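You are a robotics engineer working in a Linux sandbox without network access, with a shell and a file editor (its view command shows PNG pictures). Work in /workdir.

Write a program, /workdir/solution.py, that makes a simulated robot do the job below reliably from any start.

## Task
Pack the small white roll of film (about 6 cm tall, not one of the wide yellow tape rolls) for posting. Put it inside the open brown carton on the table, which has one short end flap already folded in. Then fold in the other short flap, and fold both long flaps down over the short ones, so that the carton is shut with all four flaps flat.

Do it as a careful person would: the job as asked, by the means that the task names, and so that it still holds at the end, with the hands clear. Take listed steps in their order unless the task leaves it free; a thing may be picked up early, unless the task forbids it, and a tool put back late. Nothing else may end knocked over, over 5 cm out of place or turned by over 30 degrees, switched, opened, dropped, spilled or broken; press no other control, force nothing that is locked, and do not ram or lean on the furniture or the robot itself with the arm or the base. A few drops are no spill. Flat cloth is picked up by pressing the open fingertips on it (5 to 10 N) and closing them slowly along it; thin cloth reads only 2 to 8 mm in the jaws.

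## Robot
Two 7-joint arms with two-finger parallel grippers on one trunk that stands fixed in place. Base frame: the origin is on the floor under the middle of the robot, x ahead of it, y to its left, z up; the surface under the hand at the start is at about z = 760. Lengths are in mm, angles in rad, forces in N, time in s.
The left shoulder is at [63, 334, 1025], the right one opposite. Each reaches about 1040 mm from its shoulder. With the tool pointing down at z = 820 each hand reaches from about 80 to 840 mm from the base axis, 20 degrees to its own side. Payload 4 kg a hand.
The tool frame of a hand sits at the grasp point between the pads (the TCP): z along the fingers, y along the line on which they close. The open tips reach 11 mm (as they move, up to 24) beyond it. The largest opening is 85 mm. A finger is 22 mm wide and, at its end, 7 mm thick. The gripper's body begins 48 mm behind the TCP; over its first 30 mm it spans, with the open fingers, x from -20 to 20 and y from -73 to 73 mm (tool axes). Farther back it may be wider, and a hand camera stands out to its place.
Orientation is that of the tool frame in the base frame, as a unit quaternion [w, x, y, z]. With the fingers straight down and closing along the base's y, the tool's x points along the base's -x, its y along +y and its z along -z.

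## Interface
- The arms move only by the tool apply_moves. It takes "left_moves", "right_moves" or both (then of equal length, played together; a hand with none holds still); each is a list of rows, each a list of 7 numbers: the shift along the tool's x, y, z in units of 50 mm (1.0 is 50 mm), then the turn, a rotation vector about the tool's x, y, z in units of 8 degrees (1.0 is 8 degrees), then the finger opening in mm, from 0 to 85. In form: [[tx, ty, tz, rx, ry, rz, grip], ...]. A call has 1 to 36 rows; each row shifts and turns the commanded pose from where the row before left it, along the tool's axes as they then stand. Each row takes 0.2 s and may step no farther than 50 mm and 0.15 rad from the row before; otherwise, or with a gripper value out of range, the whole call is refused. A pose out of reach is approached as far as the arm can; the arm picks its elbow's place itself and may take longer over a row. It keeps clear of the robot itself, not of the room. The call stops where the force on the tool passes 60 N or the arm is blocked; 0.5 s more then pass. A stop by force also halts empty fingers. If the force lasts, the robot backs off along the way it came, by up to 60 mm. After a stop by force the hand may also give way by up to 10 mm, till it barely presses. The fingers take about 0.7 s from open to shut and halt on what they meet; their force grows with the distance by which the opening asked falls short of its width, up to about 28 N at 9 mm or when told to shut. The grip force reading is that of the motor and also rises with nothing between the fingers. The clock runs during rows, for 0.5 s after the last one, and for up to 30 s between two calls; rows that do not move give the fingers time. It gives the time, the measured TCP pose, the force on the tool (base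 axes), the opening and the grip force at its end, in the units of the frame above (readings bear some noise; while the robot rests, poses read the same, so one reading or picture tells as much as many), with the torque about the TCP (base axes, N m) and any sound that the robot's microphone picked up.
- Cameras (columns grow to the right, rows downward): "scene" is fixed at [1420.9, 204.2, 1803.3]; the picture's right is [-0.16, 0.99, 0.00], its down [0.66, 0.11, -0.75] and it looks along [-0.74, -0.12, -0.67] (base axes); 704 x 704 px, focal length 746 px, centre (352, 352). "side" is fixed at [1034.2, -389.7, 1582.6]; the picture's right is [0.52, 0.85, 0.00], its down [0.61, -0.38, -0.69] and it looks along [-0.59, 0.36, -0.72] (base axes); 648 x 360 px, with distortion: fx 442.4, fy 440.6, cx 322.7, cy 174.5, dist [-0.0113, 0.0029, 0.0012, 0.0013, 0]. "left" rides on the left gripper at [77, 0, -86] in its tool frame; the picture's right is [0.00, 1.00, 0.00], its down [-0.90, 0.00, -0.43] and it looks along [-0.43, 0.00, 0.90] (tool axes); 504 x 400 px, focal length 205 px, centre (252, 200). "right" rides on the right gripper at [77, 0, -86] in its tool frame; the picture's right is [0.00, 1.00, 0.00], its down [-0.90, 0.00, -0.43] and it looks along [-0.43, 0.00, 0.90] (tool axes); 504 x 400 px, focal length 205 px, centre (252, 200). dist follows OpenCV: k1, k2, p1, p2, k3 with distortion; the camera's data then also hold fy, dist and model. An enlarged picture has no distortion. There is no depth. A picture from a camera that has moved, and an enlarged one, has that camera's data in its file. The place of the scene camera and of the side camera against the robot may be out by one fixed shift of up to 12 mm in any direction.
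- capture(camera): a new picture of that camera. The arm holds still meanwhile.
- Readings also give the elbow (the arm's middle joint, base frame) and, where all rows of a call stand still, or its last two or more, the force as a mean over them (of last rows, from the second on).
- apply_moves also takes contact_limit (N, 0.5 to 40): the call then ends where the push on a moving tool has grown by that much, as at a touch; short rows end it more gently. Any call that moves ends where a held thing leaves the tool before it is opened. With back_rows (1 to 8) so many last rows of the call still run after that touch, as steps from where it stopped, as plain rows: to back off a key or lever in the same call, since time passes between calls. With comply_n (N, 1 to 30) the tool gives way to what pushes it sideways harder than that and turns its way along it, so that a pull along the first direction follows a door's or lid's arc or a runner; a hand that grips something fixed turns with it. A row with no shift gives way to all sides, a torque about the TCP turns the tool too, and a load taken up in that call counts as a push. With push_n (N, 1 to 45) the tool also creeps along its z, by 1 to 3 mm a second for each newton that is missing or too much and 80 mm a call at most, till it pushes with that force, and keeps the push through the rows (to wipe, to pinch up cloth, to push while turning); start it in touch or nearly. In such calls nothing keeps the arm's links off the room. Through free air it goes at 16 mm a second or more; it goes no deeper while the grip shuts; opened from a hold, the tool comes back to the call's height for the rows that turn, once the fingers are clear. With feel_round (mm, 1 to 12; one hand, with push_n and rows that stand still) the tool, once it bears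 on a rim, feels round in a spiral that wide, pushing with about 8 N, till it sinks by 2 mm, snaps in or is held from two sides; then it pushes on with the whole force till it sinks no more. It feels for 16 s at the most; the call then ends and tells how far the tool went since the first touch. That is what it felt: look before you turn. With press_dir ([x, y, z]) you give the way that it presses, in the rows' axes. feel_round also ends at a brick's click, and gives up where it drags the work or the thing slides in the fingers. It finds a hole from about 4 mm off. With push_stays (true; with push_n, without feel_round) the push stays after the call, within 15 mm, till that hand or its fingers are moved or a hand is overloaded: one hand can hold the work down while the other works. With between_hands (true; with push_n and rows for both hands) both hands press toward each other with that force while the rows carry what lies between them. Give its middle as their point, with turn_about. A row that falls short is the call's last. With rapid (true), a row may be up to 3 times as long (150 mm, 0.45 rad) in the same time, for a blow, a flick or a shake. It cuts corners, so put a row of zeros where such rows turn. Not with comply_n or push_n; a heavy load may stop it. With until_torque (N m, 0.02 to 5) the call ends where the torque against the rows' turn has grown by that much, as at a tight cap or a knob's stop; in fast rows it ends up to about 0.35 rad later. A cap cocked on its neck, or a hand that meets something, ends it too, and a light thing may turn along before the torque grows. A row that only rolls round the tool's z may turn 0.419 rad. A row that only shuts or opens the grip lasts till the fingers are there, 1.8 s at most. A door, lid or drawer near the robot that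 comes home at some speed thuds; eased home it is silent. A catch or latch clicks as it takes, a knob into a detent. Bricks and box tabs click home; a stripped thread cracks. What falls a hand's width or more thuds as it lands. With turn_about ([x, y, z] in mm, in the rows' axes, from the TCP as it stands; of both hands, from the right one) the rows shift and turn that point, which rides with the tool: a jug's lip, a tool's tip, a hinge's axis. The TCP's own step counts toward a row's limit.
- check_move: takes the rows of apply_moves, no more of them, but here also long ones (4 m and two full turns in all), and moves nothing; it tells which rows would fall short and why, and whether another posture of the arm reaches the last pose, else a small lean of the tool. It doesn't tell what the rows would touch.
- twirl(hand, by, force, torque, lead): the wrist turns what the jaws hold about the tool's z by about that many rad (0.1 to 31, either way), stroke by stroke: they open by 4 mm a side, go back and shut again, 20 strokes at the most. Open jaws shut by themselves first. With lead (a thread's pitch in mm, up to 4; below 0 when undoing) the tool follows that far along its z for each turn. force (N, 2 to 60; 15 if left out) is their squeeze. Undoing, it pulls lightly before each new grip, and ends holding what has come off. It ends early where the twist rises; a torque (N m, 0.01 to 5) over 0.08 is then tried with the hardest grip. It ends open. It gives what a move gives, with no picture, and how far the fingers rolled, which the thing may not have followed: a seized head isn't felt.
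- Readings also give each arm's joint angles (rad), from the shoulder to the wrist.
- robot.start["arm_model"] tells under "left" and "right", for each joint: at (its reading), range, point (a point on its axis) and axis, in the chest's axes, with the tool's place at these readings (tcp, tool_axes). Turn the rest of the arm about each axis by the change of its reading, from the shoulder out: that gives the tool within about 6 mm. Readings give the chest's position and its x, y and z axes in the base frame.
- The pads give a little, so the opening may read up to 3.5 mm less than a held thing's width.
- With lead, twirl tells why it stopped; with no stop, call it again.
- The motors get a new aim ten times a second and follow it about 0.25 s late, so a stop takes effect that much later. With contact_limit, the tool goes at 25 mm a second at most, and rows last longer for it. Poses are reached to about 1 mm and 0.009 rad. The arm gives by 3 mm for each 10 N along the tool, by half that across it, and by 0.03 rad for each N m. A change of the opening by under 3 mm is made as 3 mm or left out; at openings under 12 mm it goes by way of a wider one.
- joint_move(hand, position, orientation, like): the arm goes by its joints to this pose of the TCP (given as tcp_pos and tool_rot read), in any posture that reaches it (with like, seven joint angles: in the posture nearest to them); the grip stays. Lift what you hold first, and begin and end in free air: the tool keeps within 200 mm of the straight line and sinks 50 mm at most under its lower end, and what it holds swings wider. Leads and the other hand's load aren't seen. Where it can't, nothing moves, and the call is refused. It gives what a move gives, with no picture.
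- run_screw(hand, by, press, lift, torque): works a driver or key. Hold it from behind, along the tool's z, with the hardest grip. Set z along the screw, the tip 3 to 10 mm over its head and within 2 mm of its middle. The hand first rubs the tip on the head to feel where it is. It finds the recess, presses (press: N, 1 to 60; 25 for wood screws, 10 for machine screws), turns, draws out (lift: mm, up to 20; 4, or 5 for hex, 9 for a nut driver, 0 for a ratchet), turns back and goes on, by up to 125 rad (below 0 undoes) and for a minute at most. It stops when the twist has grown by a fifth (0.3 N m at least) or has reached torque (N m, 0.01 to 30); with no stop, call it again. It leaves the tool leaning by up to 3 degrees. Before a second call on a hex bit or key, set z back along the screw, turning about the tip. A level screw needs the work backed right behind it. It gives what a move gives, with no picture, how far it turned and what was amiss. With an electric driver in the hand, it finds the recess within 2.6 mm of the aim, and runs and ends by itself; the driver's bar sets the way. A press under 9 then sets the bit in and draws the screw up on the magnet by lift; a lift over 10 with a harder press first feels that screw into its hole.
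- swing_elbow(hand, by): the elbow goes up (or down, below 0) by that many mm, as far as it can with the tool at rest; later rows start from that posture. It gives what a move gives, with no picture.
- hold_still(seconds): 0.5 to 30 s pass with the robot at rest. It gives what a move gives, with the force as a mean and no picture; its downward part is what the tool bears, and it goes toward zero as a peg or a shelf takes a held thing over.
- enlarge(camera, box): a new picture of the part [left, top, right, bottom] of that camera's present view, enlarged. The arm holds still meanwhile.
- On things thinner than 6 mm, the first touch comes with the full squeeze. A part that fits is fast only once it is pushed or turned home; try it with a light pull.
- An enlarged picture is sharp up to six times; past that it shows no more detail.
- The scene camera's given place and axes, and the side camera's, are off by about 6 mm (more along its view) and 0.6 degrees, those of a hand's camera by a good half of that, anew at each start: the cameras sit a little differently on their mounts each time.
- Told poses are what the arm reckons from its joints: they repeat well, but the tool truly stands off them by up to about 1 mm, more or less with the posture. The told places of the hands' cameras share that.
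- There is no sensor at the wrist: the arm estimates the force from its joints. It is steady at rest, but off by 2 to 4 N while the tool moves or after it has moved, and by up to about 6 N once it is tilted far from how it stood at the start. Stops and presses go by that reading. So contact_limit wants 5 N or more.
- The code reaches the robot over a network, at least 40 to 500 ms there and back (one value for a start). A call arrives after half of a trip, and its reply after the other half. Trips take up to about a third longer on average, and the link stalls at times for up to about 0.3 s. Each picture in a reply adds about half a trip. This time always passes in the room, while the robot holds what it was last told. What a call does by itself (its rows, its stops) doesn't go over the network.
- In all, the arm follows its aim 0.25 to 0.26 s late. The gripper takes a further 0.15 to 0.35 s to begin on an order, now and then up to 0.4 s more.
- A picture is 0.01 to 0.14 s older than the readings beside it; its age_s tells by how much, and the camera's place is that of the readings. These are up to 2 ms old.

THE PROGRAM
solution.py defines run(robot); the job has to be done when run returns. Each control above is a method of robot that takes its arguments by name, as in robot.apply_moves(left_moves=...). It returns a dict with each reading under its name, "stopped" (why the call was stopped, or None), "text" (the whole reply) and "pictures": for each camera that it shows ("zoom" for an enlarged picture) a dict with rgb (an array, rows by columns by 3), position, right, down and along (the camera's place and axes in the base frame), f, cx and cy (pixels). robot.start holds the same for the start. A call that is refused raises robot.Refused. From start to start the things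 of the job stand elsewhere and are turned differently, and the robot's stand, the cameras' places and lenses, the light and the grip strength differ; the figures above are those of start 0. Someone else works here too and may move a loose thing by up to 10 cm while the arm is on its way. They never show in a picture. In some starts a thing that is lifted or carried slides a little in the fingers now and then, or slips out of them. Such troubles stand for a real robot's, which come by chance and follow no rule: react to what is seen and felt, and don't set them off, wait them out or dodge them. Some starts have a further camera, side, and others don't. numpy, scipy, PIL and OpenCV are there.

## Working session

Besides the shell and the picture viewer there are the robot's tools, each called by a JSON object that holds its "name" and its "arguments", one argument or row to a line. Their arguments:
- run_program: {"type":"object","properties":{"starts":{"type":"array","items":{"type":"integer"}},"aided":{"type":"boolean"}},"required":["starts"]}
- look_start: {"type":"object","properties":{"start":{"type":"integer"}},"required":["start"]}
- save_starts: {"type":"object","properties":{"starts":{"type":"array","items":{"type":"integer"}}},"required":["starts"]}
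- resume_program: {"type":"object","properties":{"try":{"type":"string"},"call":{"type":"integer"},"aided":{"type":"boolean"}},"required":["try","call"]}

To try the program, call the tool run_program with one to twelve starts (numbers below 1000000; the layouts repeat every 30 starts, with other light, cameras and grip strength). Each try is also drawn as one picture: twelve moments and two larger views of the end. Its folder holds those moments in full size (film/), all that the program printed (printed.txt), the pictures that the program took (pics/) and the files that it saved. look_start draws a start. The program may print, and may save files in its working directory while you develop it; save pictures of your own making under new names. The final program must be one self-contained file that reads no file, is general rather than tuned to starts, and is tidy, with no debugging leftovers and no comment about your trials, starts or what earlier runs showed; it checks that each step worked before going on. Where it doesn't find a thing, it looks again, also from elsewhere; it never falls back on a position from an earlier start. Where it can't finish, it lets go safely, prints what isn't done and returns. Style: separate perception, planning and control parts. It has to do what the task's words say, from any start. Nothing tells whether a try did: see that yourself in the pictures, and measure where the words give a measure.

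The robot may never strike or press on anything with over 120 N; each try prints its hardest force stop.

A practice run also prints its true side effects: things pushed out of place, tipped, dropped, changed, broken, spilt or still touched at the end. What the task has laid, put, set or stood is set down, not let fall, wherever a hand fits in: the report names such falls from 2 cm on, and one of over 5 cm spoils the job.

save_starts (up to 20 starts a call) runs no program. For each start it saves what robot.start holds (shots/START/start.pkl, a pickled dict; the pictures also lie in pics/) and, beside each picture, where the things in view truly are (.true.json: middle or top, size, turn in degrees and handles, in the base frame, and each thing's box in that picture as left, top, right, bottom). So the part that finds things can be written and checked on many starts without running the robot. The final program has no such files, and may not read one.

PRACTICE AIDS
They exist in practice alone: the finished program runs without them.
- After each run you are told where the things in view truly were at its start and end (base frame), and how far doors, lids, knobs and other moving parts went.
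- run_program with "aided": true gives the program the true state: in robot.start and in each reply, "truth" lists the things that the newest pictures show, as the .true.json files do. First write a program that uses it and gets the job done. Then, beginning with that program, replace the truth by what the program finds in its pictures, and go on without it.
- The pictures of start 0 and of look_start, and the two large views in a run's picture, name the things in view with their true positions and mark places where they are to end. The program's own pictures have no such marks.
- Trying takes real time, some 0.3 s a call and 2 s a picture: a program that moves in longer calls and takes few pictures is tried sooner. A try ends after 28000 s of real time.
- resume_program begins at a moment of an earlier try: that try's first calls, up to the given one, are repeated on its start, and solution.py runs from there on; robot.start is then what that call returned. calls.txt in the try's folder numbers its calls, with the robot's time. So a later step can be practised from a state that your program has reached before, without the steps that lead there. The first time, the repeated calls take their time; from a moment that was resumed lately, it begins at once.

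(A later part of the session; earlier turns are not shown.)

View /workdir/dev/m_scene0.png

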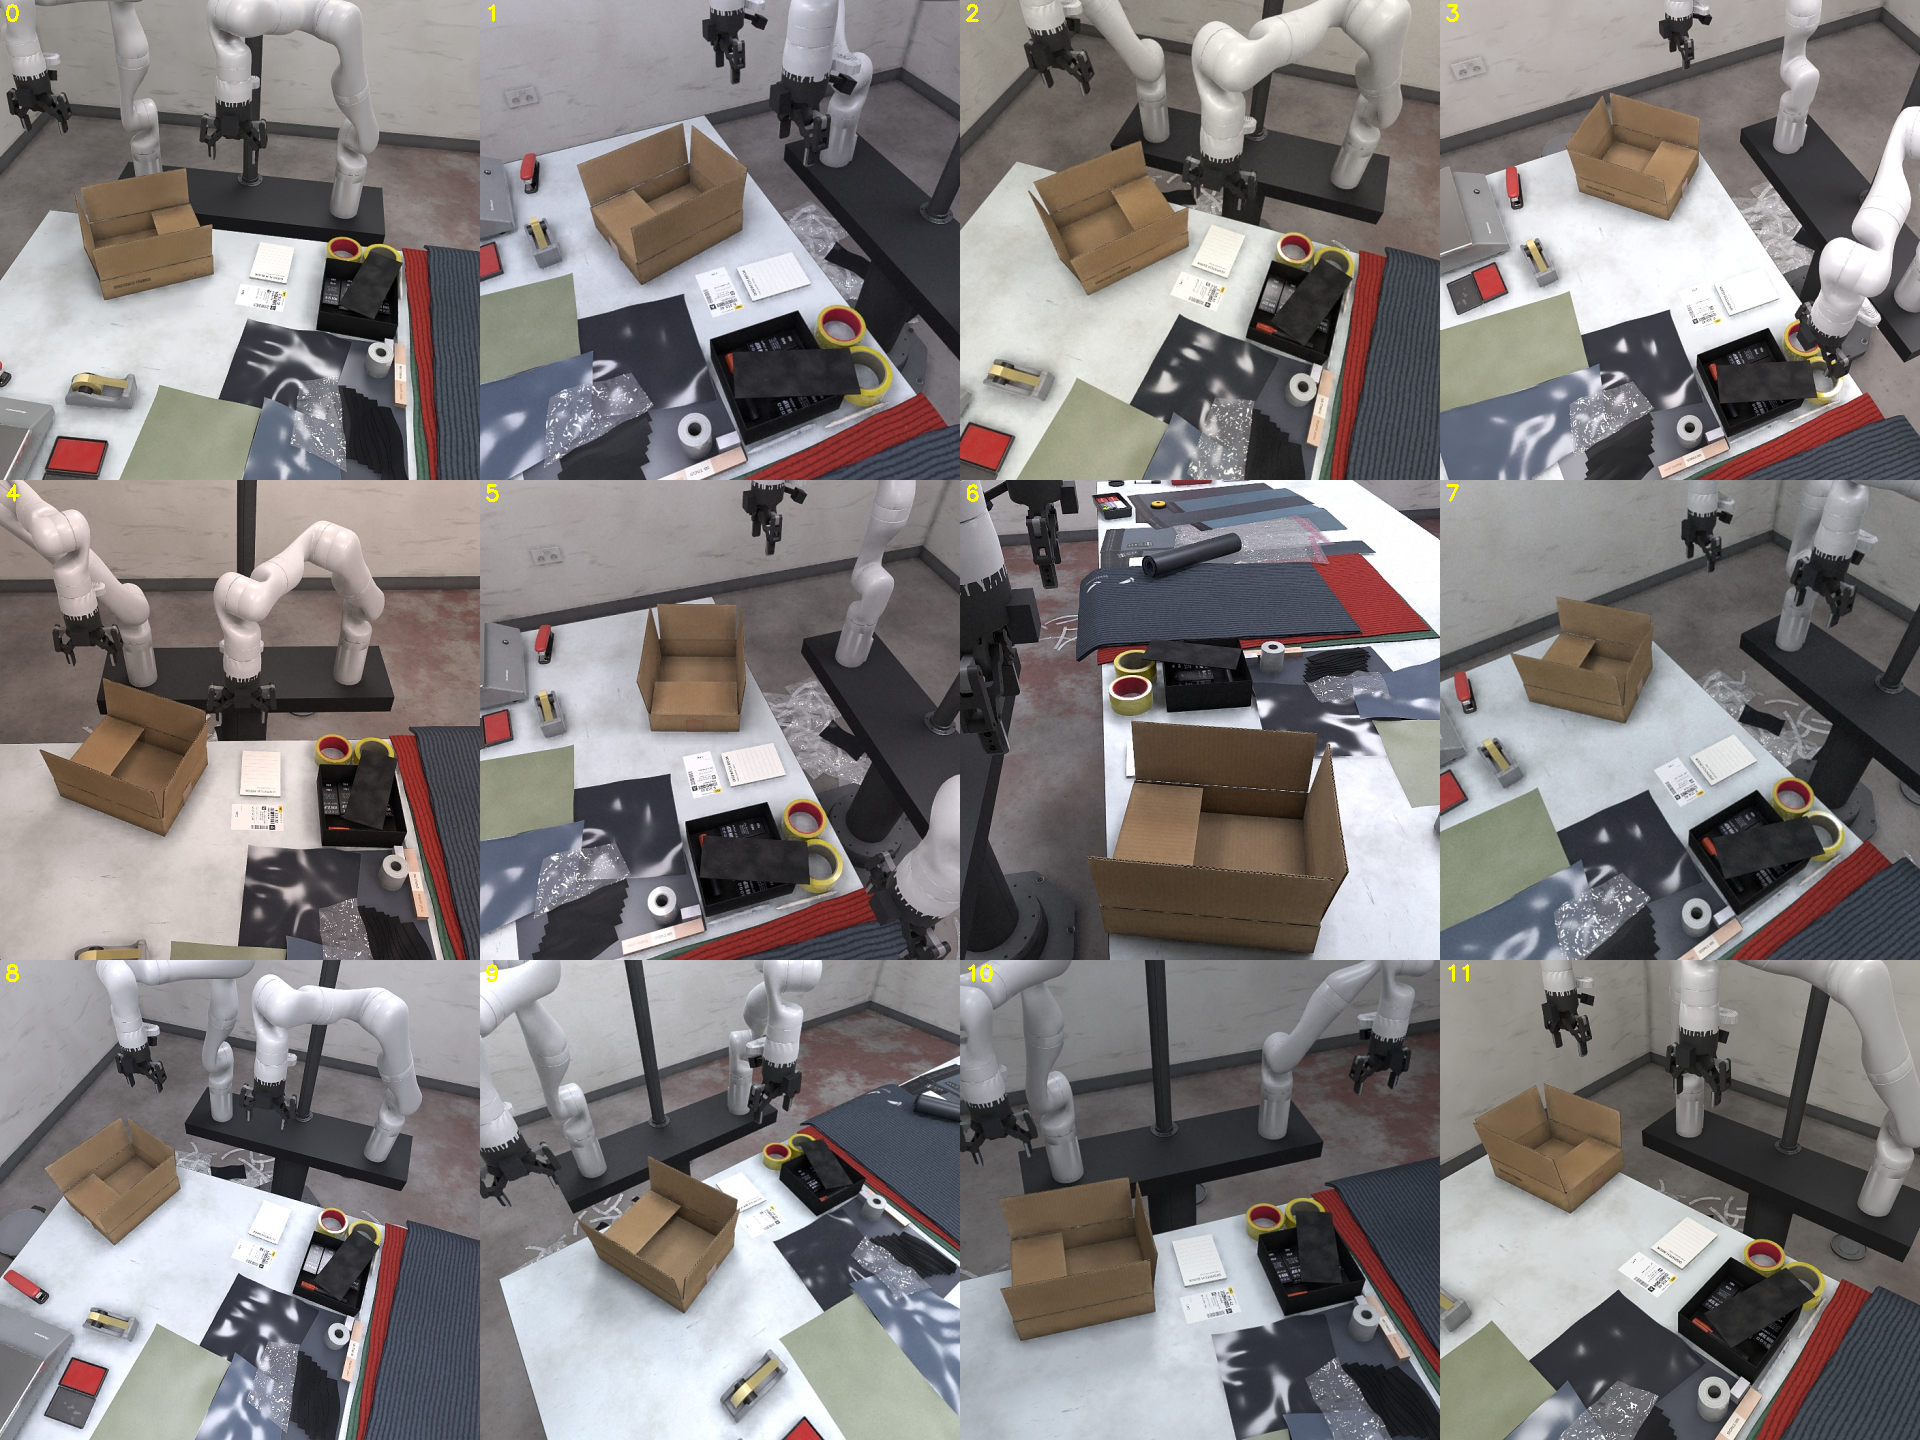

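View /workdir/dev/m_scene12.png

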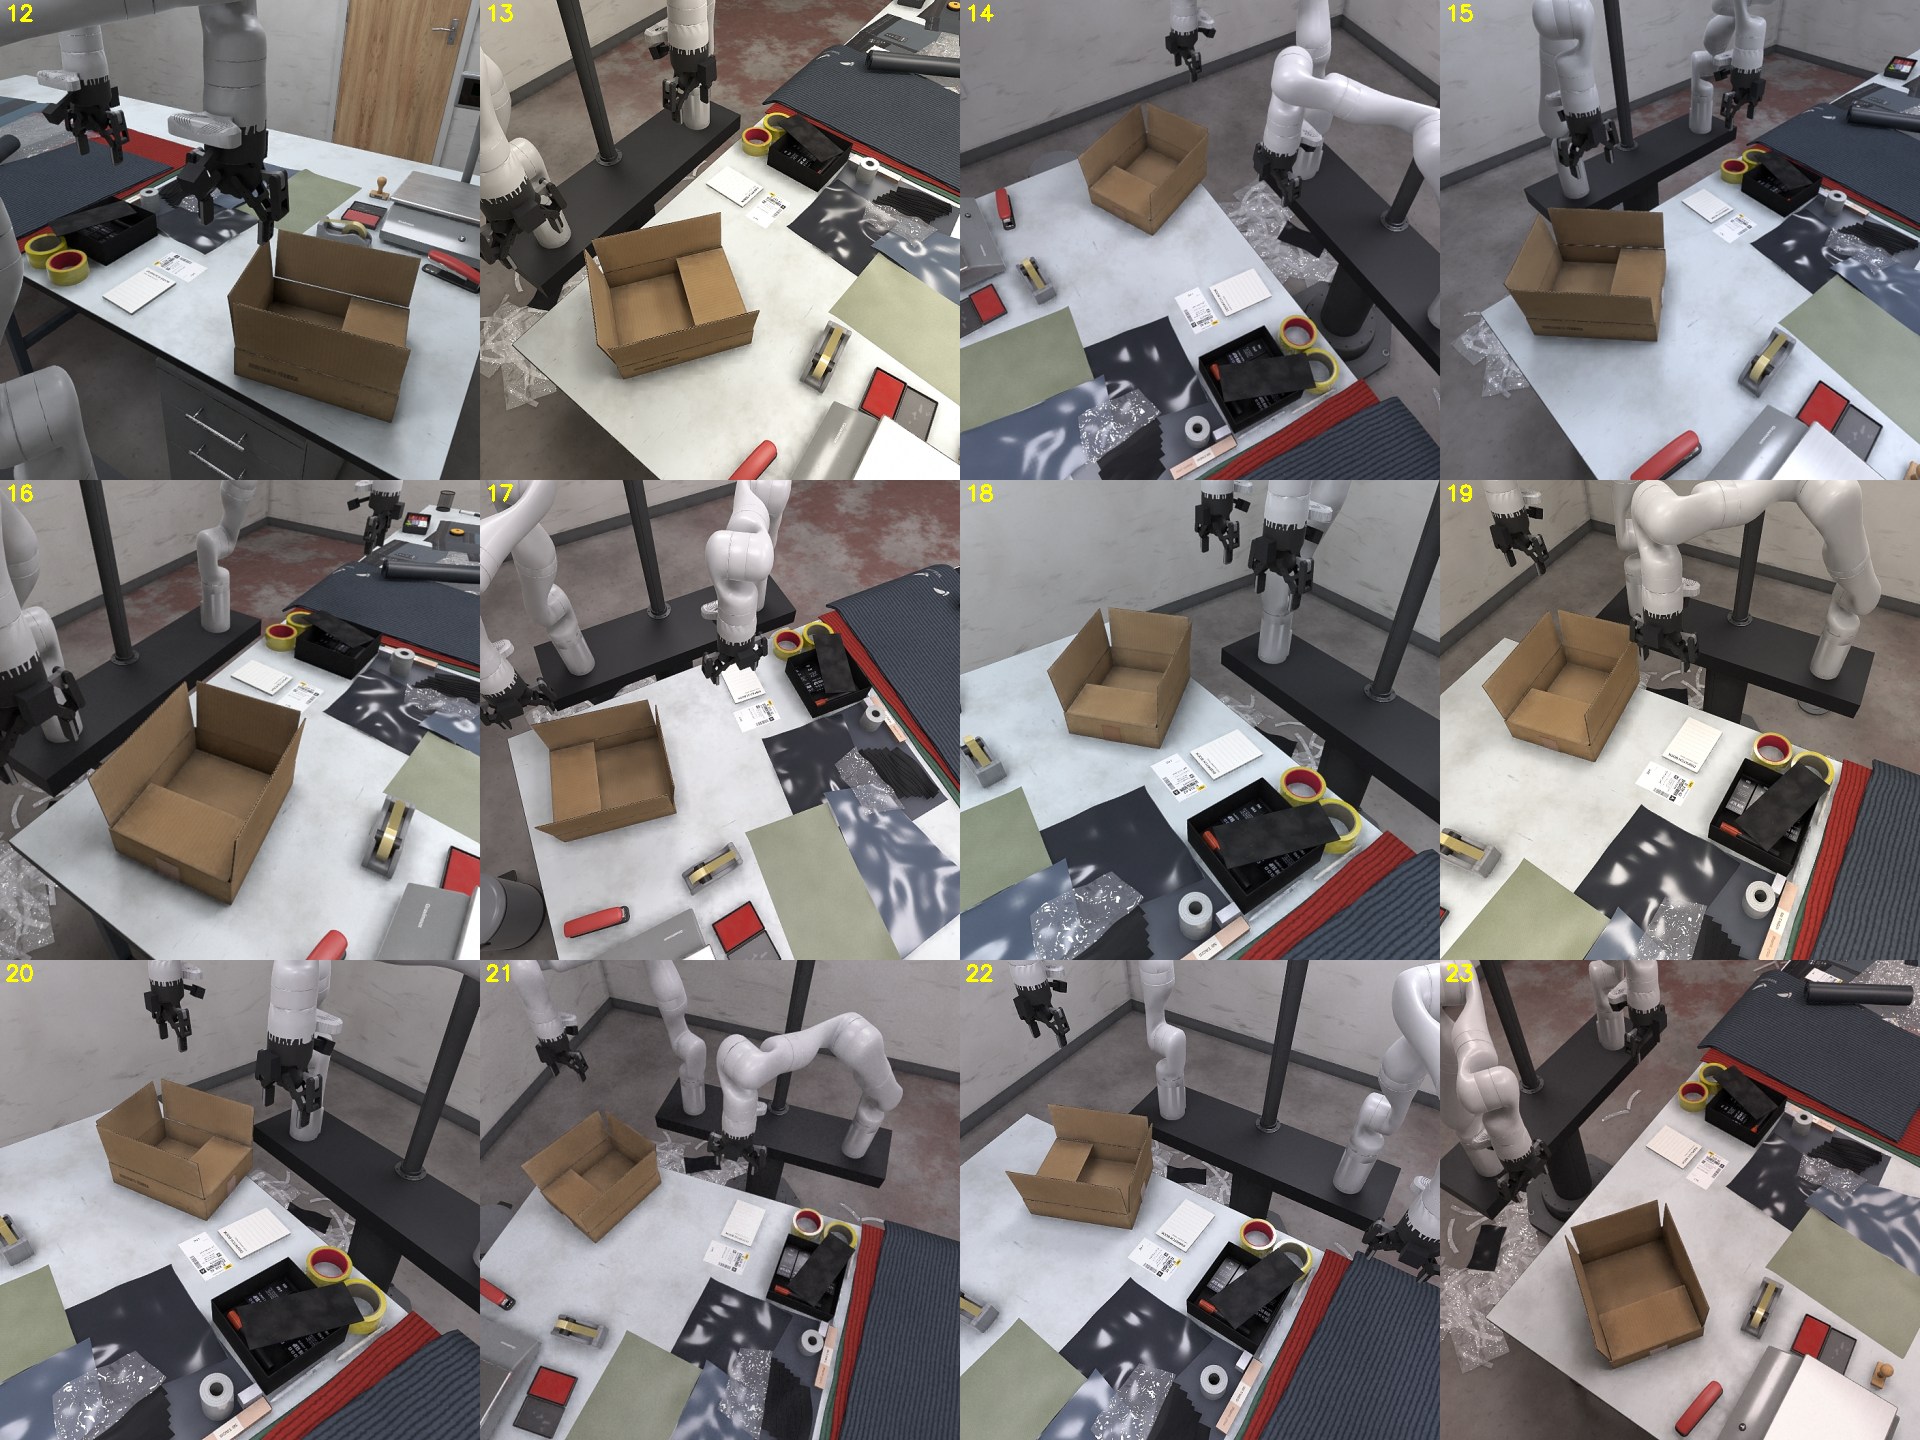

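```bash
cd /workdir; cat > dev/lib0.py <<'E'
import numpy as np, time
from scipy.spatial.transform import Rotation as Rot
def quatR(q): return Rot.from_quat([q[1],q[2],q[3],q[0]]).as_matrix()
def Rquat(R):
    q=Rot.from_matrix(R).as_quat(); return [float(q[3]),float(q[0]),float(q[1]),float(q[2])]
def down(yaw):
    # tool x points along yaw
    x=np.array([np.cos(yaw),np.sin(yaw),0]);z=np.array([0,0,-1.]);return np.c_[x,np.cross(z,x),z]
class Bot:
    def __init__(s,robot):
        s.r=robot;s.last=robot.start;s.grip={'left':85,'right':85};s.truth={}
        s.note(robot.start)
    def note(s,o):
        s.last={**s.last,**o}
        for t in o.get('truth',[]) or []: s.truth[t['name']]=t
    def pose(s,h): return np.array(s.last[h+'_tcp_pos'],float),quatR(s.last[h+'_tool_rot'])
    def rows(s,h,way,step=45,ast=0.14,grip=None):
        p,R=s.pose(h);rows=[]
        g=s.grip[h] if grip is None else grip
        for q,S in way:
            q=np.array(q,float);S=R if S is None else S
            rv=Rot.from_matrix(R.T@S).as_rotvec()
            n=max(1,int(np.ceil(max(np.linalg.norm(q-p)/step,np.linalg.norm(rv)/ast))))
            d=(q-p)/n
            for i in range(n):
                rows.append([*(R.T@d/50),*(rv/n/np.radians(8)),g]);R=R@Rot.from_rotvec(rv/n).as_matrix()
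            p=q
        return [[float(v) for v in r] for r in rows]
    def go(s,h,way,step=45,ast=0.14,grip=None,**kw):
        if grip is not None: s.grip[h]=grip
        rows=s.rows(h,way,step,ast)
        for i in range(0,len(rows),36):
            t=time.time()
            o=s.r.apply_moves(**{h+'_moves':rows[i:i+36]},**kw);s.note(o)
            print('  t',o['time_s'],h,o[h+'_tcp_pos'],'F',o[h+'_force'],'w',o[h+'_width'],o['stopped'],'pics',list(o.get('pictures',{})),'real %.1f'%(time.time()-t))
            if o['stopped']: break
        return o
    def flaps(s):
        c=s.truth['mailer carton']
        print('     carton',c['centre'],c['yaw'],c['tilt'],{k.split()[2]:v['now'] for k,v in s.truth.items() if 'flap' in k})
E
cat dev/lib0.py > solution.py; cat >> solution.py <<'E'
def run(robot):
    b=Bot(robot)
    print(type(robot.start.get('truth')))
    c=b.truth['mailer carton'];yaw=np.radians(c['yaw']);C=np.array([*c['centre'][:2],0])
    ex=np.array([np.cos(yaw),np.sin(yaw),0]);ey=np.array([-np.sin(yaw),np.cos(yaw),0]);ez=np.array([0,0,1.])
    b.go('left',[([460,250,1170],None)])
    R=down(yaw)
    def tip(hinge,out,a,r,off):
        a=np.radians(a);u=out*np.sin(a)+ez*np.cos(a);n=out*np.cos(a)-ez*np.sin(a)
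        return hinge+u*r+n*2+out*off+ez*24
    hinge=C-ex*152.5+ez*832;out=-ex
    p=tip(hinge,out,20,100,11)
    o=robot.check_move(right_moves=b.rows('right',[(p+ez*100,R),(p,R)]));print(o)
    o=b.go('right',[(p+ez*100,R),(p,R)],grip=0);print(o['text']);print(o.keys())
    b.flaps()
    for a in [0,-20,-45,-70,-85,-90]:
        b.go('right',[(tip(hinge,out,a,100,11),R)],step=10);b.flaps()
    p,_=b.pose('right')
    b.go('right',[(p-ez*10,R)],step=2,contact_limit=6);b.flaps()
    b.go('right',[(p+ez*150,R)],step=20);b.flaps()
    b.note(robot.hold_still(seconds=5));b.note(robot.capture(camera='scene'));b.flaps()
    for sg in (1,-1):
        out=ey*sg;hinge=C+out*122+ez*837
        p=tip(hinge,out,20,100,40)
        p0,_=b.pose('right')
        b.go('right',[(p0*[1,1,0]+ez*1030,R),(p*[1,1,0]+ez*1030,R),(p,R)]);b.flaps()
        for a in [0,-20,-45,-70,-85,-90]:
            b.go('right',[(tip(hinge,out,a,100,7),R)],step=10);b.flaps()
        p,_=b.pose('right')
        b.go('right',[(p-ez*10,R)],step=2,contact_limit=6);b.flaps()
        b.go('right',[(p+ez*150,R)],step=20);b.flaps()
        b.note(robot.hold_still(seconds=5));b.note(robot.capture(camera='scene'));b.flaps()
    b.note(robot.hold_still(seconds=30));b.note(robot.capture(camera='scene'));b.flaps()
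E
```

```text
(no output)
```

{"name": "run_program", "arguments": {
  "starts": [0],
  "aided": true
}}

```text
start 0: the program ran to its end; ended at 86 s after 37 calls; force stops 0; side effects: none; picture: runs/003_start0/film.png
truly, at the start (base frame, mm): white film roll middle [678.0, 415.0, 792.0], turned -90.0 degrees; mailer carton middle [407.0, -222.0, 796.0], turned 118.0 degrees; mailer carton left flap middle [483.0, -362.0, 893.0], turned to 7.0 degrees (shut -90.0, open 60.0); mailer carton front flap middle [520.0, -161.0, 897.0], turned to 6.0 degrees (shut -90.0, open 60.0); mailer carton back flap middle [296.0, -282.0, 898.0], turned to 4.0 degrees (shut -90.0, open 60.0); mailer carton right flap middle [364.0, -142.0, 832.0], turned to -90.0 degrees (shut -90.0, open 60.0); shipping label middle [505.0, 115.0, 761.0], its own corners [[464.0, 52.0, 761.0], [540.0, 48.0, 761.0], [546.0, 178.0, 761.0], [470.0, 182.0, 761.0]], 100% lying open; dispatch pad middle [370.0, 130.0, 764.0], turned -94.0 degrees
truly, at the end (base frame, mm): white film roll middle [678.0, 415.0, 792.0], turned -90.0 degrees; mailer carton middle [407.0, -222.0, 796.0], turned 119.0 degrees; mailer carton left flap middle [450.0, -302.0, 832.0], turned to -90.0 degrees (shut -90.0, open 60.0); mailer carton front flap middle [520.0, -161.0, 897.0], turned to 6.0 degrees (shut -90.0, open 60.0); mailer carton back flap middle [289.0, -286.0, 896.0], turned to 11.6 degrees (shut -90.0, open 60.0); mailer carton right flap middle [364.0, -142.0, 832.0], turned to -90.0 degrees (shut -90.0, open 60.0); black divider board middle [472.0, 397.0, 835.0], turned -111.0 degrees; mat grip pack middle [463.0, 301.0, 776.0], turned -93.0 degrees; mat grip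 pack middle [459.0, 301.0, 768.0], turned -93.0 degrees; mat grip pack middle [461.0, 346.0, 776.0], turned -93.0 degrees; black grip box middle [497.0, 367.0, 797.0], turned -93.0 degrees; dispatch pad middle [370.0, 130.0, 764.0], turned -94.0 degrees; mat grip pack middle [469.0, 345.0, 768.0], turned -93.0 degrees; shipping label middle [505.0, 115.0, 761.0], its own corners [[464.0, 52.0, 761.0], [540.0, 48.0, 761.0], [546.0, 178.0, 761.0], [470.0, 182.0, 761.0]], 100% lying open; mat grip pack middle [471.0, 390.0, 776.0], turned -93.0 degrees; amber parcel tape middle [318.0, 329.0, 782.0], turned -90.0 degrees
truly, parts that move: mailer carton left flap turns from -90 (shut) to 60 (open) degrees: 7 at the start, -90 to 7 on the way, -90 at the end; mailer carton front flap turns from -90 (shut) to 60 (open) degrees: 6 at the start, 6 to 6 on the way, 6 at the end; mailer carton back flap turns from -90 (shut) to 60 (open) degrees: 4 at the start, 4 to 11.6 on the way, 11.6 at the end; mailer carton right flap turns from -90 (shut) to 60 (open) degrees: -90 at the start, -90 to -90 on the way, -90 at the end; stapler arm turns from 0 (shut) to 9 (open) degrees: -0 at the start, -0 to -0 on the way, -0 at the end
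s [] real 0.3
     carton [407.0, -222.0, 796.0] 119.0 0 {'left': -90.0, 'front': 6.0, 'back': 11.6, 'right': -90.0}
  t 34.2 right [381.1, -234.8, 853.2] F [1.0, 1.1, -1.2] w 0.0 None pics [] real 0.8
     carton [407.0, -222.0, 796.0] 119.0 0 {'left': -90.0, 'front': 6.0, 'back': 11.6, 'right': -90.0}
  t 36.1 right [379.8, -237.4, 974.7] F [1.8, -1.0, -0.5] w 0.0 None pics [] real 0.9
     carton [407.0, -222.0, 796.0] 119.0 0 {'left': -90.0, 'front': 6.0, 'back': 11.6, 'right': -90.0}
     carton [407.0, -222.0, 796.0] 119.0 0 {'left': -90.0, 'front': 6.0, 'back': 11.6, 'right': -90.0}
  t 42.5 right [379.3, -239.0, 983.4] F [-0.5, -1.9, 1.1] w 0.0 None pics [] real 0.4
     carton [407.0, -222.0, 796.0] 119.0 0 {'left': -90.0, 'front': 6.0, 'back': 11.6, 'right': -90.0}
  t 43.3 right [381.3, -238.5, 982.3] F [-0.1, -0.4, -0.2] w 0.0 None pics [] real 0.4
     carton [407.0, -222.0, 796.0] 119.0 0 {'left': -90.0, 'front': 6.0, 'back': 11.6, 'right': -90.0}
  t 44.0 right [382.3, -238.3, 981.3] F [0.0, -0.6, 0.2] w 0.0 None pics [] real 0.4
     carton [407.0, -222.0, 796.0] 119.0 0 {'left': -90.0, 'front': 6.0, 'back': 11.6, 'right': -90.0}
  t 44.8 right [384.8, -237.7, 979.5] F [-0.2, -0.7, 0.8] w 0.0 None pics [] real 0.4
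     carton [407.0, -222.0, 796.0] 119.0 0 {'left': -90.0, 'front': 6.0, 'back': 11.6, 'right': -90.0}
  t 45.8 right [388.6, -236.2, 972.2] F [0.8, -0.3, 0.0] w 0.0 None pics [] real 0.4
     carton [407.0, -222.0, 796.0] 119.0 0 {'left': -90.0, 'front': 6.0, 'back': 11.6, 'right': -90.0}
  t 46.7 right [392.2, -235.5, 962.1] F [1.3, -0.1, -0.3] w 0.0 None pics [] real 0.5
     carton [407.0, -222.0, 796.0] 119.0 0 {'left': -90.0, 'front': 6.0, 'back': 11.6, 'right': -90.0}
  t 47.6 right [394.8, -233.5, 952.2] F [1.1, -0.5, 0.7] w 0.0 None pics [] real 0.5
     carton [407.0, -222.0, 796.0] 119.0 0 {'left': -90.0, 'front': 6.0, 'back': 11.6, 'right': -90.0}
  t 49.2 right [393.9, -234.8, 943.6] F [0.9, 0.3, -0.3] w 0.0 None pics [] real 0.7
     carton [407.0, -222.0, 796.0] 119.0 0 {'left': -90.0, 'front': 6.0, 'back': 11.6, 'right': -90.0}
  t 50.0 right [393.8, -236.2, 954.8] F [1.3, 0.0, -0.2] w 0.0 None pics [] real 0.4
     carton [407.0, -222.0, 796.0] 119.0 0 {'left': -90.0, 'front': 6.0, 'back': 11.6, 'right': -90.0}
     carton [407.0, -222.0, 796.0] 119.0 0 {'left': -90.0, 'front': 6.0, 'back': 11.6, 'right': -90.0}
     carton [407.0, -222.0, 796.0] 119.0 0 {'left': -90.0, 'front': 6.0, 'back': 11.6, 'right': -90.0}
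```

```bash
cd /workdir; ls runs/003_start0 runs/003_start0/*/; head -c 7000 runs/003_start0/printed.txt; head -20 runs/003_start0/calls.txt | cut -c1-200
```

```text
runs/003_start0:
calls.txt
film
film.png
pics
printed.txt
solution.py

runs/003_start0/film/:
00_0s.png
01_5s.png
02_16s.png
03_22s.png
04_22s.png
05_33s.png
06_42s.png
07_48s.png
08_56s.png
09_56s.png
10_86s.png
11_86s.png

runs/003_start0/pics/:
000_left.json
000_left.png
000_right.json
000_right.png
000_scene.json
000_scene.png
000_side.json
000_side.png
017_scene.json
017_scene.png
031_scene.json
031_scene.png
044_scene.json
044_scene.png
047_scene.json
047_scene.png
<class 'list'>
  t 2.4 left [461.1, 248.7, 1170.5] F [-1.2, -0.1, 1.4] w 85.3 None pics [] real 0.9
{'stopped': None, 'text': 'every row is in reach', 'every row is in reach': '', 'truth': [{'name': 'white film roll', 'centre': [678.0, 415.0, 792.0], 'size': [58.0, 57.0, 62.0], 'yaw': -90.0, 'tilt': 0, 'foot_top_z': [761.0, 823.0]}, {'name': 'mailer carton', 'centre': [407.0, -222.0, 796.0], 'size': [308.0, 248.0, 72.0], 'yaw': 118.0, 'tilt': 0, 'foot_top_z': [760.0, 832.0]}, {'name': 'mailer carton left flap', 'centre': [483.0, -362.0, 893.0], 'handles': [[486.0, -368.0, 948.0]], 'moves': 'turns', 'axis': [0.88, 0.48, 0.0], 'pivot': [480.0, -356.0, 832.0], 'now': 7.0, 'shut_open': [-90.0, 60.0]}, {'name': 'mailer carton front flap', 'centre': [520.0, -161.0, 897.0], 'handles': [[525.0, -158.0, 952.0]], 'moves': 'turns', 'axis': [-0.48, 0.88, 0.0], 'pivot': [514.0, -164.0, 837.0], 'now': 6.0, 'shut_open': [-90.0, 60.0]}, {'name': 'mailer carton back flap', 'centre': [296.0, -282.0, 898.0], 'handles': [[293.0, -284.0, 952.0]], 'moves': 'turns', 'axis': [0.48, -0.88, 0.0], 'pivot': [300.0, -280.0, 837.0], 'now': 4.0, 'shut_open': [-90.0, 60.0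]}, {'name': 'black divider board', 'centre': [472.0, 397.0, 835.0], 'size': [92.0, 226.0, 3.0], 'yaw': -111.0, 'tilt': 0, 'foot_top_z': [834.0, 837.0]}, {'name': 'mat grip pack', 'centre': [463.0, 301.0, 776.0], 'size': [42.0, 100.0, 8.0], 'yaw': -93.0, 'tilt': 0, 'foot_top_z': [772.0, 780.0]}, {'name': 'mat grip pack', 'centre': [459.0, 301.0, 768.0], 'size': [42.0, 100.0, 8.0], 'yaw': -93.0, 'tilt': 0, 'foot_top_z': [764.0, 772.0]}, {'name': 'mat grip pack', 'centre': [461.0, 346.0, 776.0], 'size': [42.0, 100.0, 8.0], 'yaw': -93.0, 'tilt': 0, 'foot_top_z': [772.0, 780.0]}, {'name': 'black grip box', 'centre': [497.0, 367.0, 797.0], 'size': [190.0, 195.0, 74.0], 'yaw': -93.0, 'tilt': 0, 'foot_top_z': [760.0, 834.0]}, {'name': 'mat grip pack', 'centre': [469.0, 345.0, 768.0], 'size': [42.0, 100.0, 8.0], 'yaw': -93.0, 'tilt': 0, 'foot_top_z': [764.0, 772.0]}, {'name': 'mat grip pack', 'centre': [471.0, 390.0, 776.0], 'size': [42.0, 100.0, 8.0], 'yaw': -93.0, 'tilt': 0, 'foot_top_z': [772.0, 780.0]}, {'name': 'amber parcel tape', 'centre': [318.0, 329.0, 782.0], 'size': [100.0, 98.0, 45.0], 'yaw': -90.0, 'tilt': 0, 'foot_top_z': [760.0, 805.0]}, {'name': 'orange crayon marker', 'centre': [559.0, 356.0, 774.0], 'size': [19.0, 140.0, 21.0], 'yaw': 177.0, 'tilt': 1, 'foot_top_z': [763.0, 786.0]}, {'name': 'mat grip pack', 'centre': [467.0, 390.0, 768.0], 'size': [42.0, 100.0, 8.0], 'yaw': -93.0, 'tilt': 0, 'foot_top_z': [764.0, 772.0]}, {'name': 'dispatch pad', 'centre': [370.0, 130.0, 764.0], 'size': [105.0, 148.0, 8.0], 'yaw': -94.0, 'tilt': 0, 'foot_top_z': [760.0, 768.0]}], 'pictures': {}}
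  t 5.2 right [500.4, -398.0, 948.8] F [0.3, -1.9, 1.5] w 0.0 None pics [] real 1.2
time_s: 5.2
left_tcp_pos: [461.1, 248.6, 1170.5]
left_tool_rot: [-0.001, 0.0, 1.0, 0.0]
left_force: [-1.5, -0.3, 1.5]
left_ft_torque: [0.13, -0.14, -0.18]
left_width: 85.3
left_finger_force: 0.0
left_joint angles: [0.201, 0.237, 0.005, 1.187, -0.002, 1.719, 2.946]
left_elbow: [157.8, 316.1, 1434.1]
right_tcp_pos: [500.4, -398.0, 948.8]
right_tool_rot: [-0.001, 0.514, 0.858, 0.001]
right_force: [0.3, -1.9, 1.5]
right_ft_torque: [0.26, -0.01, 0.15]
right_width: 0.0
right_finger_force: 22.5
right_joint angles: [0.621, 1.159, 1.892, 1.684, -1.11, 1.817, -3.033]
right_elbow: [383.9, -116.1, 1187.8]
right joints allow a turn about the tool's z of: [0.0, -6.283]
chest position: [-0.0, 0.0, 1024.7]
chest axes: [[1.0, 0.0, 0.0], [0.0, 1.0, 0.0], [0.0, 0.0, 1.0]]
dict_keys(['stopped', 'text', 'time_s', 'left_tcp_pos', 'left_tool_rot', 'left_force', 'left_ft_torque', 'left_width', 'left_finger_force', 'left_joint angles', 'left_elbow', 'right_tcp_pos', 'right_tool_rot', 'right_force', 'right_ft_torque', 'right_width', 'right_finger_force', 'right_joint angles', 'right_elbow', "right joints allow a turn about the tool's z of", 'chest position', 'chest axes', 'truth', 'pictures'])
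     carton [407.0, -222.0, 796.0] 118.0 0 {'left': 7.0, 'front': 6.0, 'back': 4.0, 'right': -90.0}
  t 6.5 right [485.4, -368.3, 957.0] F [1.3, -1.9, 0.4] w 0.0 None pics [] real 0.8
     carton [407.0, -222.0, 796.0] 118.0 0 {'left': 0.8, 'front': 6.0, 'back': 4.0, 'right': -90.0}
  t 7.9 right [468.1, -337.7, 950.2] F [1.5, -0.3, 0.3] w 0.0 None pics [] real 0.8
     carton [407.0, -222.0, 796.0] 118.0 0 {'left': -19.7, 'front': 6.0, 'back': 4.0, 'right': -90.0}
  t 9.4 right [451.9, -305.3, 928.2] F [0.2, 0.3, 1.1] w 0.0 None pics [] real 0.9
     carton [407.0, -222.0, 796.0] 118.0 0 {'left': -44.4, 'front': 6.0, 'back': 4.0, 'right': -90.0}
  t 11.0 right [439.6, -284.1, 892.1] F [0.6, -1.6, 1.1] w 0.0 None pics [] real 0.9
     carton [407.0, -222.0, 796.0] 118.0 0 {'left': -69.8, 'front': 6.0, 'back': 4.0, 'right': -90.0}
  t 12.2 right [437.1, -278.1, 866.1] F [0.4, -0.9, 1.0] w 0.0 None pics [] real 0.8
     carton [407.0, -222.0, 796.0] 118.0 0 {'left': -85.2, 'front': 6.0, 'back': 4.0, 'right': -90.0}
  t 12.9 right [436.8, -278.4, 858.2] F [1.7, -0.1, -1.2] w 0.0 None pics [] real 0.4
     carton [407.0, -222.0, 796.0] 118.0 0 {'left': -89.8, 'front': 6.0, 'back': 4.0, 'right': -90.0}
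  t 14.1 right [436.9, -278.3, 857.7] F [1.2, -1.5, 0.6] w 0.0 stopped in row 3 (right hand): the force on the tool changed by as much as was asked; the commanded pose now lies on the row's line, as far along as the tool got pics [] real 0.6
     carton [407.0, -222.0, 796.0] 119.0 0 {'left': -90.0, 'front': 6.0, 'back': 4.0, 'right': -90.0}
  t 16.3 right [435.4, -279.9, 988.9] F [0.2, 0.0, -1.3] w 0.0 None pics [] real 1.0
     carton [407.0, -222.0, 796.0] 119.0 0 {'left': -90.0, 'front': 6.0, 'back': 4.0, 'right': -90.0}
     carton [407.0, -222.0, 796.0] 119.0 0 {'left': -90.0, 'front': 6.0, 'back': 4.0, 'right': -90.0}
  t 22.7 right [433.9, -282.0, 998.7] F [1.5, -0.8, -0.9] w 0.0 None pics [] real 0.4
     carton [407.0, -222.0, 796.0] 119.0 0 {'left': -90.0, 'front': 6.0, 'back': 4.0, 'right': -90.0}
  t 26.3 right [292.0, -283.0, 960.3] F [1.7, -1.7, -0.1] w 0.0 None pics [] real 1.5
     carton [407.0, -222.0, 796.0] 119.0 0 {'left': -90.0, 'front': 6.0, 'back': 11.6, 'right': -90.0}
  t 27.6 right [321.9, -267.7, 955.2] F [-0.2, -1.0, -1.2] w 0.0 None pics [] real 0.6
     carton [407.0, -222.0, 796.0] 119.0 0 {'left': -90.0, 'front': 6.0, 'back': 11.6, 'right': -90.0}
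  t 29.2 right [354.2, -249.7, 933.2] F [0.7, -1.5, -0.4] w 0.0 None pics [] real 0.8
     carton [407.0, -222.0, 796.0] 119.0 0 {'left': -90.0, 'front': 6.0, 'back': 11.6, 'right': -90.0}
  t 30.7 right [375.6, -239.8, 897.4] F [1.4, 0.6, 0.4] w 0.0 None pics [] real 0.7
     carton [407.0, -222.0, 796.0] 119.0 0 {'left': -90.0, 'front': 6.0, 'back': 11.6, 'right': -90.0}
  t 31.9 right [381.4, -235.7, 871.7] F [0.5, 0.9, 1.5] w 0.0 None pics [] real 0.5
     carton [407.0, -222.0, 796.0] 119.0 0 {'left': -90.0, 'front': 6.0, 'bac1 2.4 s apply_moves
2 2.4 s check_move
3 5.2 s apply_moves
4 6.5 s apply_moves
5 7.9 s apply_moves
6 9.4 s apply_moves
7 11.0 s apply_moves
8 12.2 s apply_moves
9 12.9 s apply_moves
10 14.1 s apply_moves
11 16.3 s apply_moves
12 21.9 s hold_still
13 21.9 s capture
14 22.7 s apply_moves
15 26.3 s apply_moves
16 27.6 s apply_moves
17 29.2 s apply_moves
18 30.7 s apply_moves
19 31.9 s apply_moves
20 32.6 s apply_moves
```

View /workdir/runs/003_start0/film.png

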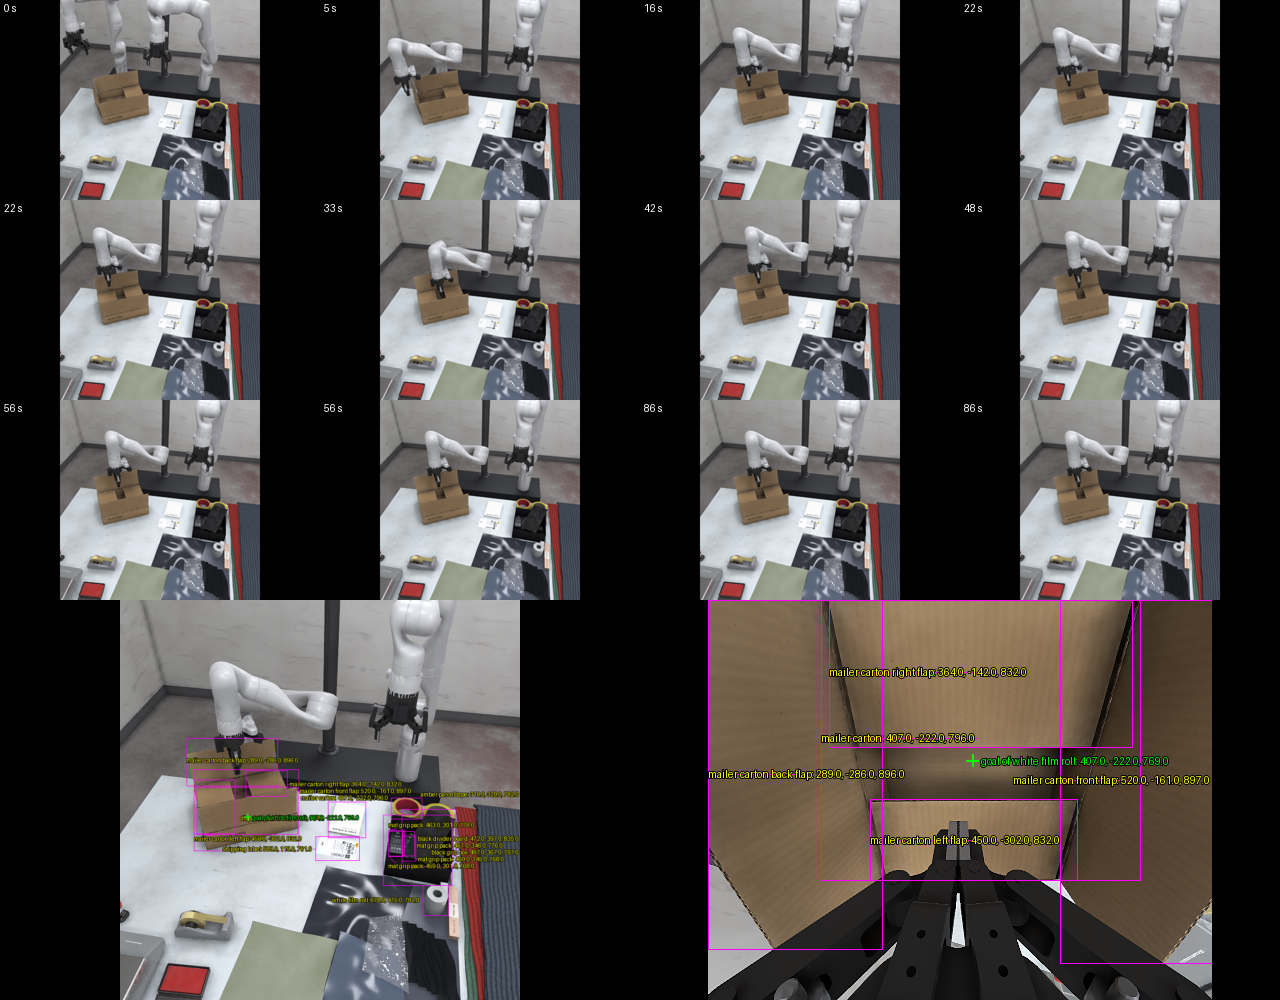

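```bash
cd /workdir; python3 - <<'E'
import json,pickle,glob,numpy as np
np.set_printoptions(precision=3,suppress=True,linewidth=150)
seen={}
for s in range(40):
    for f in glob.glob(f'shots/{s}/pics/*.true.json'):
        for t in json.load(open(f))['things']: seen.setdefault(t['name'],{})[s]=t
for k,v in seen.items():
    if 'flap' in k: continue
    s=list(v)[0];print(k,s,{a:b for a,b in v[s].items() if a not in('box','name','own_corners')})
print([ (s,t['centre'][:2],t['yaw']) for s,t in seen['dispatch pad'].items() if s<30])
print([ (s,t['centre'][:2],t['yaw']) for s,t in seen['white film roll'].items() if s<30])
from scipy.spatial.transform import Rotation as Rot
for s in (0,1):
  d=pickle.load(open(f'shots/{s}/start.pkl','rb'))
  for h in('left','right'):
    m=d['arm_model'][h]
    def fk(q):
        R=np.eye(3);t=np.zeros(3);P=[];A=[]
        for a,p,dq in zip(np.array(m['axis']),np.array(m['point']),q-np.array(m['at'])):
            P.append(R@p+t);A.append(R@a)
            r=Rot.from_rotvec(a/np.linalg.norm(a)*dq).as_matrix();t=t+R@(p-r@p);R=R@r
        return R@m['tcp']+t,R@np.array(m['tool_axes']).T,np.array(P),np.array(A)
    p,R,P,A=fk(np.zeros(7));print(h,p,'\n',R,'\n',np.c_[P,A])
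E
```

```text
white film roll 0 {'centre': [678.0, 415.0, 792.0], 'size': [58.0, 57.0, 62.0], 'yaw': -90.0, 'tilt': 0, 'foot_top_z': [761.0, 823.0]}
mailer carton 0 {'centre': [407.0, -222.0, 796.0], 'size': [308.0, 248.0, 72.0], 'yaw': 118.0, 'tilt': 0, 'foot_top_z': [760.0, 832.0]}
shipping label 0 {'centre': [505.0, 115.0, 761.0], 'corners': [[546.0, 178.0, 761.0], [470.0, 182.0, 761.0], [464.0, 52.0, 761.0], [540.0, 48.0, 761.0]], 'top_z': 761.0, 'lies_open': 1.0}
dispatch pad 0 {'centre': [370.0, 130.0, 764.0], 'size': [105.0, 148.0, 8.0], 'yaw': -94.0, 'tilt': 0, 'foot_top_z': [760.0, 768.0]}
amber parcel tape 1 {'centre': [418.0, 229.0, 782.0], 'size': [100.0, 98.0, 45.0], 'yaw': -90.0, 'tilt': 0, 'foot_top_z': [760.0, 805.0]}
mat grip pack 1 {'centre': [569.0, 245.0, 768.0], 'size': [42.0, 100.0, 8.0], 'yaw': -93.0, 'tilt': 0, 'foot_top_z': [764.0, 772.0]}
black divider board 1 {'centre': [572.0, 297.0, 835.0], 'size': [92.0, 226.0, 3.0], 'yaw': -112.0, 'tilt': 0, 'foot_top_z': [834.0, 837.0]}
black grip box 1 {'centre': [597.0, 267.0, 797.0], 'size': [190.0, 195.0, 74.0], 'yaw': -93.0, 'tilt': 0, 'foot_top_z': [760.0, 834.0]}
orange crayon marker 2 {'centre': [659.0, 256.0, 774.0], 'size': [19.0, 140.0, 21.0], 'yaw': 177.0, 'tilt': 1, 'foot_top_z': [763.0, 786.0]}
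yellow parcel tape 3 {'centre': [436.0, 434.0, 784.0], 'size': [104.0, 101.0, 48.0], 'yaw': -90.0, 'tilt': 0, 'foot_top_z': [760.0, 808.0]}
white ballpoint pen 3 {'centre': [633.0, 472.0, 766.0], 'size': [9.0, 138.0, 11.0], 'yaw': -91.0, 'tilt': 0, 'foot_top_z': [760.0, 771.0]}
grey doormat 5 {'centre': [727.0, 652.0, 770.0], 'corners': [[1136.0, 860.0, 773.0], [341.0, 948.0, 729.0], [335.0, 430.0, 729.0], [1119.0, 375.0, 773.0]], 'top_z': 775.0, 'lies_open': 1.0}
small white box 16 {'centre': [627.0, 443.0, 774.0], 'size': [21.0, 40.0, 26.0], 'yaw': -94.0, 'tilt': 1, 'foot_top_z': [761.0, 787.0]}
used dark mailer 17 {'centre': [751.0, 189.0, 765.0], 'corners': [[900.0, 285.0, 769.0], [610.0, 360.0, 761.0], [585.0, 90.0, 763.0], [910.0, 50.0, 760.0]], 'top_z': 775.0, 'lies_open': 1.0}
[(0, [370.0, 130.0], -94.0), (1, [470.0, 30.0], -94.0), (2, [470.0, 30.0], -94.0), (4, [470.0, 30.0], -94.0), (6, [520.0, -70.0], -94.0), (8, [520.0, 30.0], -94.0), (9, [470.0, 30.0], -94.0), (11, [520.0, -20.0], -94.0), (12, [520.0, -20.0], -94.0), (13, [370.0, 130.0], -94.0), (14, [520.0, -20.0], -94.0), (15, [470.0, -70.0], -94.0), (17, [370.0, 130.0], -94.0), (18, [470.0, -70.0], -94.0), (19, [520.0, 80.0], -94.0), (20, [470.0, -70.0], -94.0), (21, [520.0, 30.0], -94.0), (23, [520.0, 30.0], -94.0), (25, [470.0, 30.0], -94.0), (26, [520.0, -20.0], -94.0), (27, [520.0, -20.0], -94.0), (29, [420.0, 80.0], -94.0)]
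[(0, [678.0, 415.0], -90.0), (1, [778.0, 315.0], -90.0), (2, [778.0, 315.0], -90.0), (3, [778.0, 415.0], -90.0), (4, [778.0, 315.0], -90.0), (5, [828.0, 265.0], -90.0), (6, [828.0, 215.0], -90.0), (7, [878.0, 215.0], -90.0), (8, [828.0, 315.0], -90.0), (9, [778.0, 315.0], -90.0), (10, [828.0, 215.0], -90.0), (11, [828.0, 265.0], -90.0), (12, [846.0, 243.0], -176.0), (13, [678.0, 415.0], -90.0), (14, [828.0, 265.0], -90.0), (15, [778.0, 215.0], -90.0), (16, [688.0, 394.0], 90.0), (17, [678.0, 415.0], -90.0), (18, [778.0, 215.0], -90.0), (19, [828.0, 365.0], -90.0), (20, [778.0, 215.0], -90.0), (21, [828.0, 315.0], -90.0), (22, [805.0, 257.0], -93.0), (23, [828.0, 315.0], -90.0), (24, [878.0, 265.0], -90.0), (25, [778.0, 315.0], -90.0), (26, [828.0, 265.0], -90.0), (27, [848.0, 246.0], -179.0), (28, [778.0, 315.0], -90.0), (29, [728.0, 365.0], -90.0)]
left [  59.968  328.594 1044.63 ] 
 [[-1. -0.  0.]
 [ 0. -1. -0.]
 [ 0. -0.  1.]] 
 [[  60.     330.    -128.4      0.       0.      -1.   ]
 [  59.955  335.382    0.       0.       1.       0.   ]
 [  60.019  341.741  210.451    0.       0.       1.   ]
 [  60.006  335.398  420.73     0.       1.      -0.   ]
 [  59.998  328.961  629.19     0.       0.       1.   ]
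 [  59.988  328.838  735.13     0.       1.      -0.   ]
 [  59.979  328.627  902.63     0.      -0.       1.   ]]
right [  59.958 -328.655 1044.611] 
 [[-1. -0. -0.]
 [ 0. -1.  0.]
 [-0.  0.  1.]] 
 [[  60.    -330.    -128.4      0.       0.       1.   ]
 [  60.032 -335.382    0.       0.       1.       0.   ]
 [  60.018 -341.769  210.374   -0.       0.      -1.   ]
 [  60.006 -335.389  420.717    0.       1.       0.   ]
 [  59.933 -328.985  629.152    0.       0.      -1.   ]
 [  59.931 -328.901  735.111    0.       1.      -0.   ]
 [  59.946 -328.674  902.611    0.      -0.      -1.   ]]
left [  59.866  328.638 1044.589] 
 [[-1.  0. -0.]
 [-0. -1.  0.]
 [-0.  0.  1.]] 
 [[  60.     330.    -128.4      0.       0.      -1.   ]
 [  59.982  335.353   -0.      -0.       1.       0.   ]
 [  59.981  341.779  210.41    -0.       0.       1.   ]
 [  60.015  335.427  420.764   -0.       1.      -0.   ]
 [  59.949  329.032  629.207   -0.      -0.       1.   ]
 [  59.986  328.829  735.089   -0.       1.      -0.   ]
 [  59.945  328.677  902.489   -0.       0.       1.   ]]
right [  59.987 -328.727 1044.663] 
 [[-1.  0. -0.]
 [-0. -1. -0.]
 [-0. -0.  1.]] 
 [[  60.    -330.    -128.4      0.       0.       1.   ]
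 [  59.961 -335.412    0.       0.       1.       0.   ]
 [  59.973 -341.78   210.325   -0.       0.      -1.   ]
 [  59.931 -335.431  420.75     0.       1.       0.   ]
 [  59.973 -329.05   629.264    0.       0.      -1.   ]
 [  59.935 -328.918  735.162   -0.       1.       0.   ]
 [  59.974 -328.7    902.663    0.       0.      -1.   ]]
```

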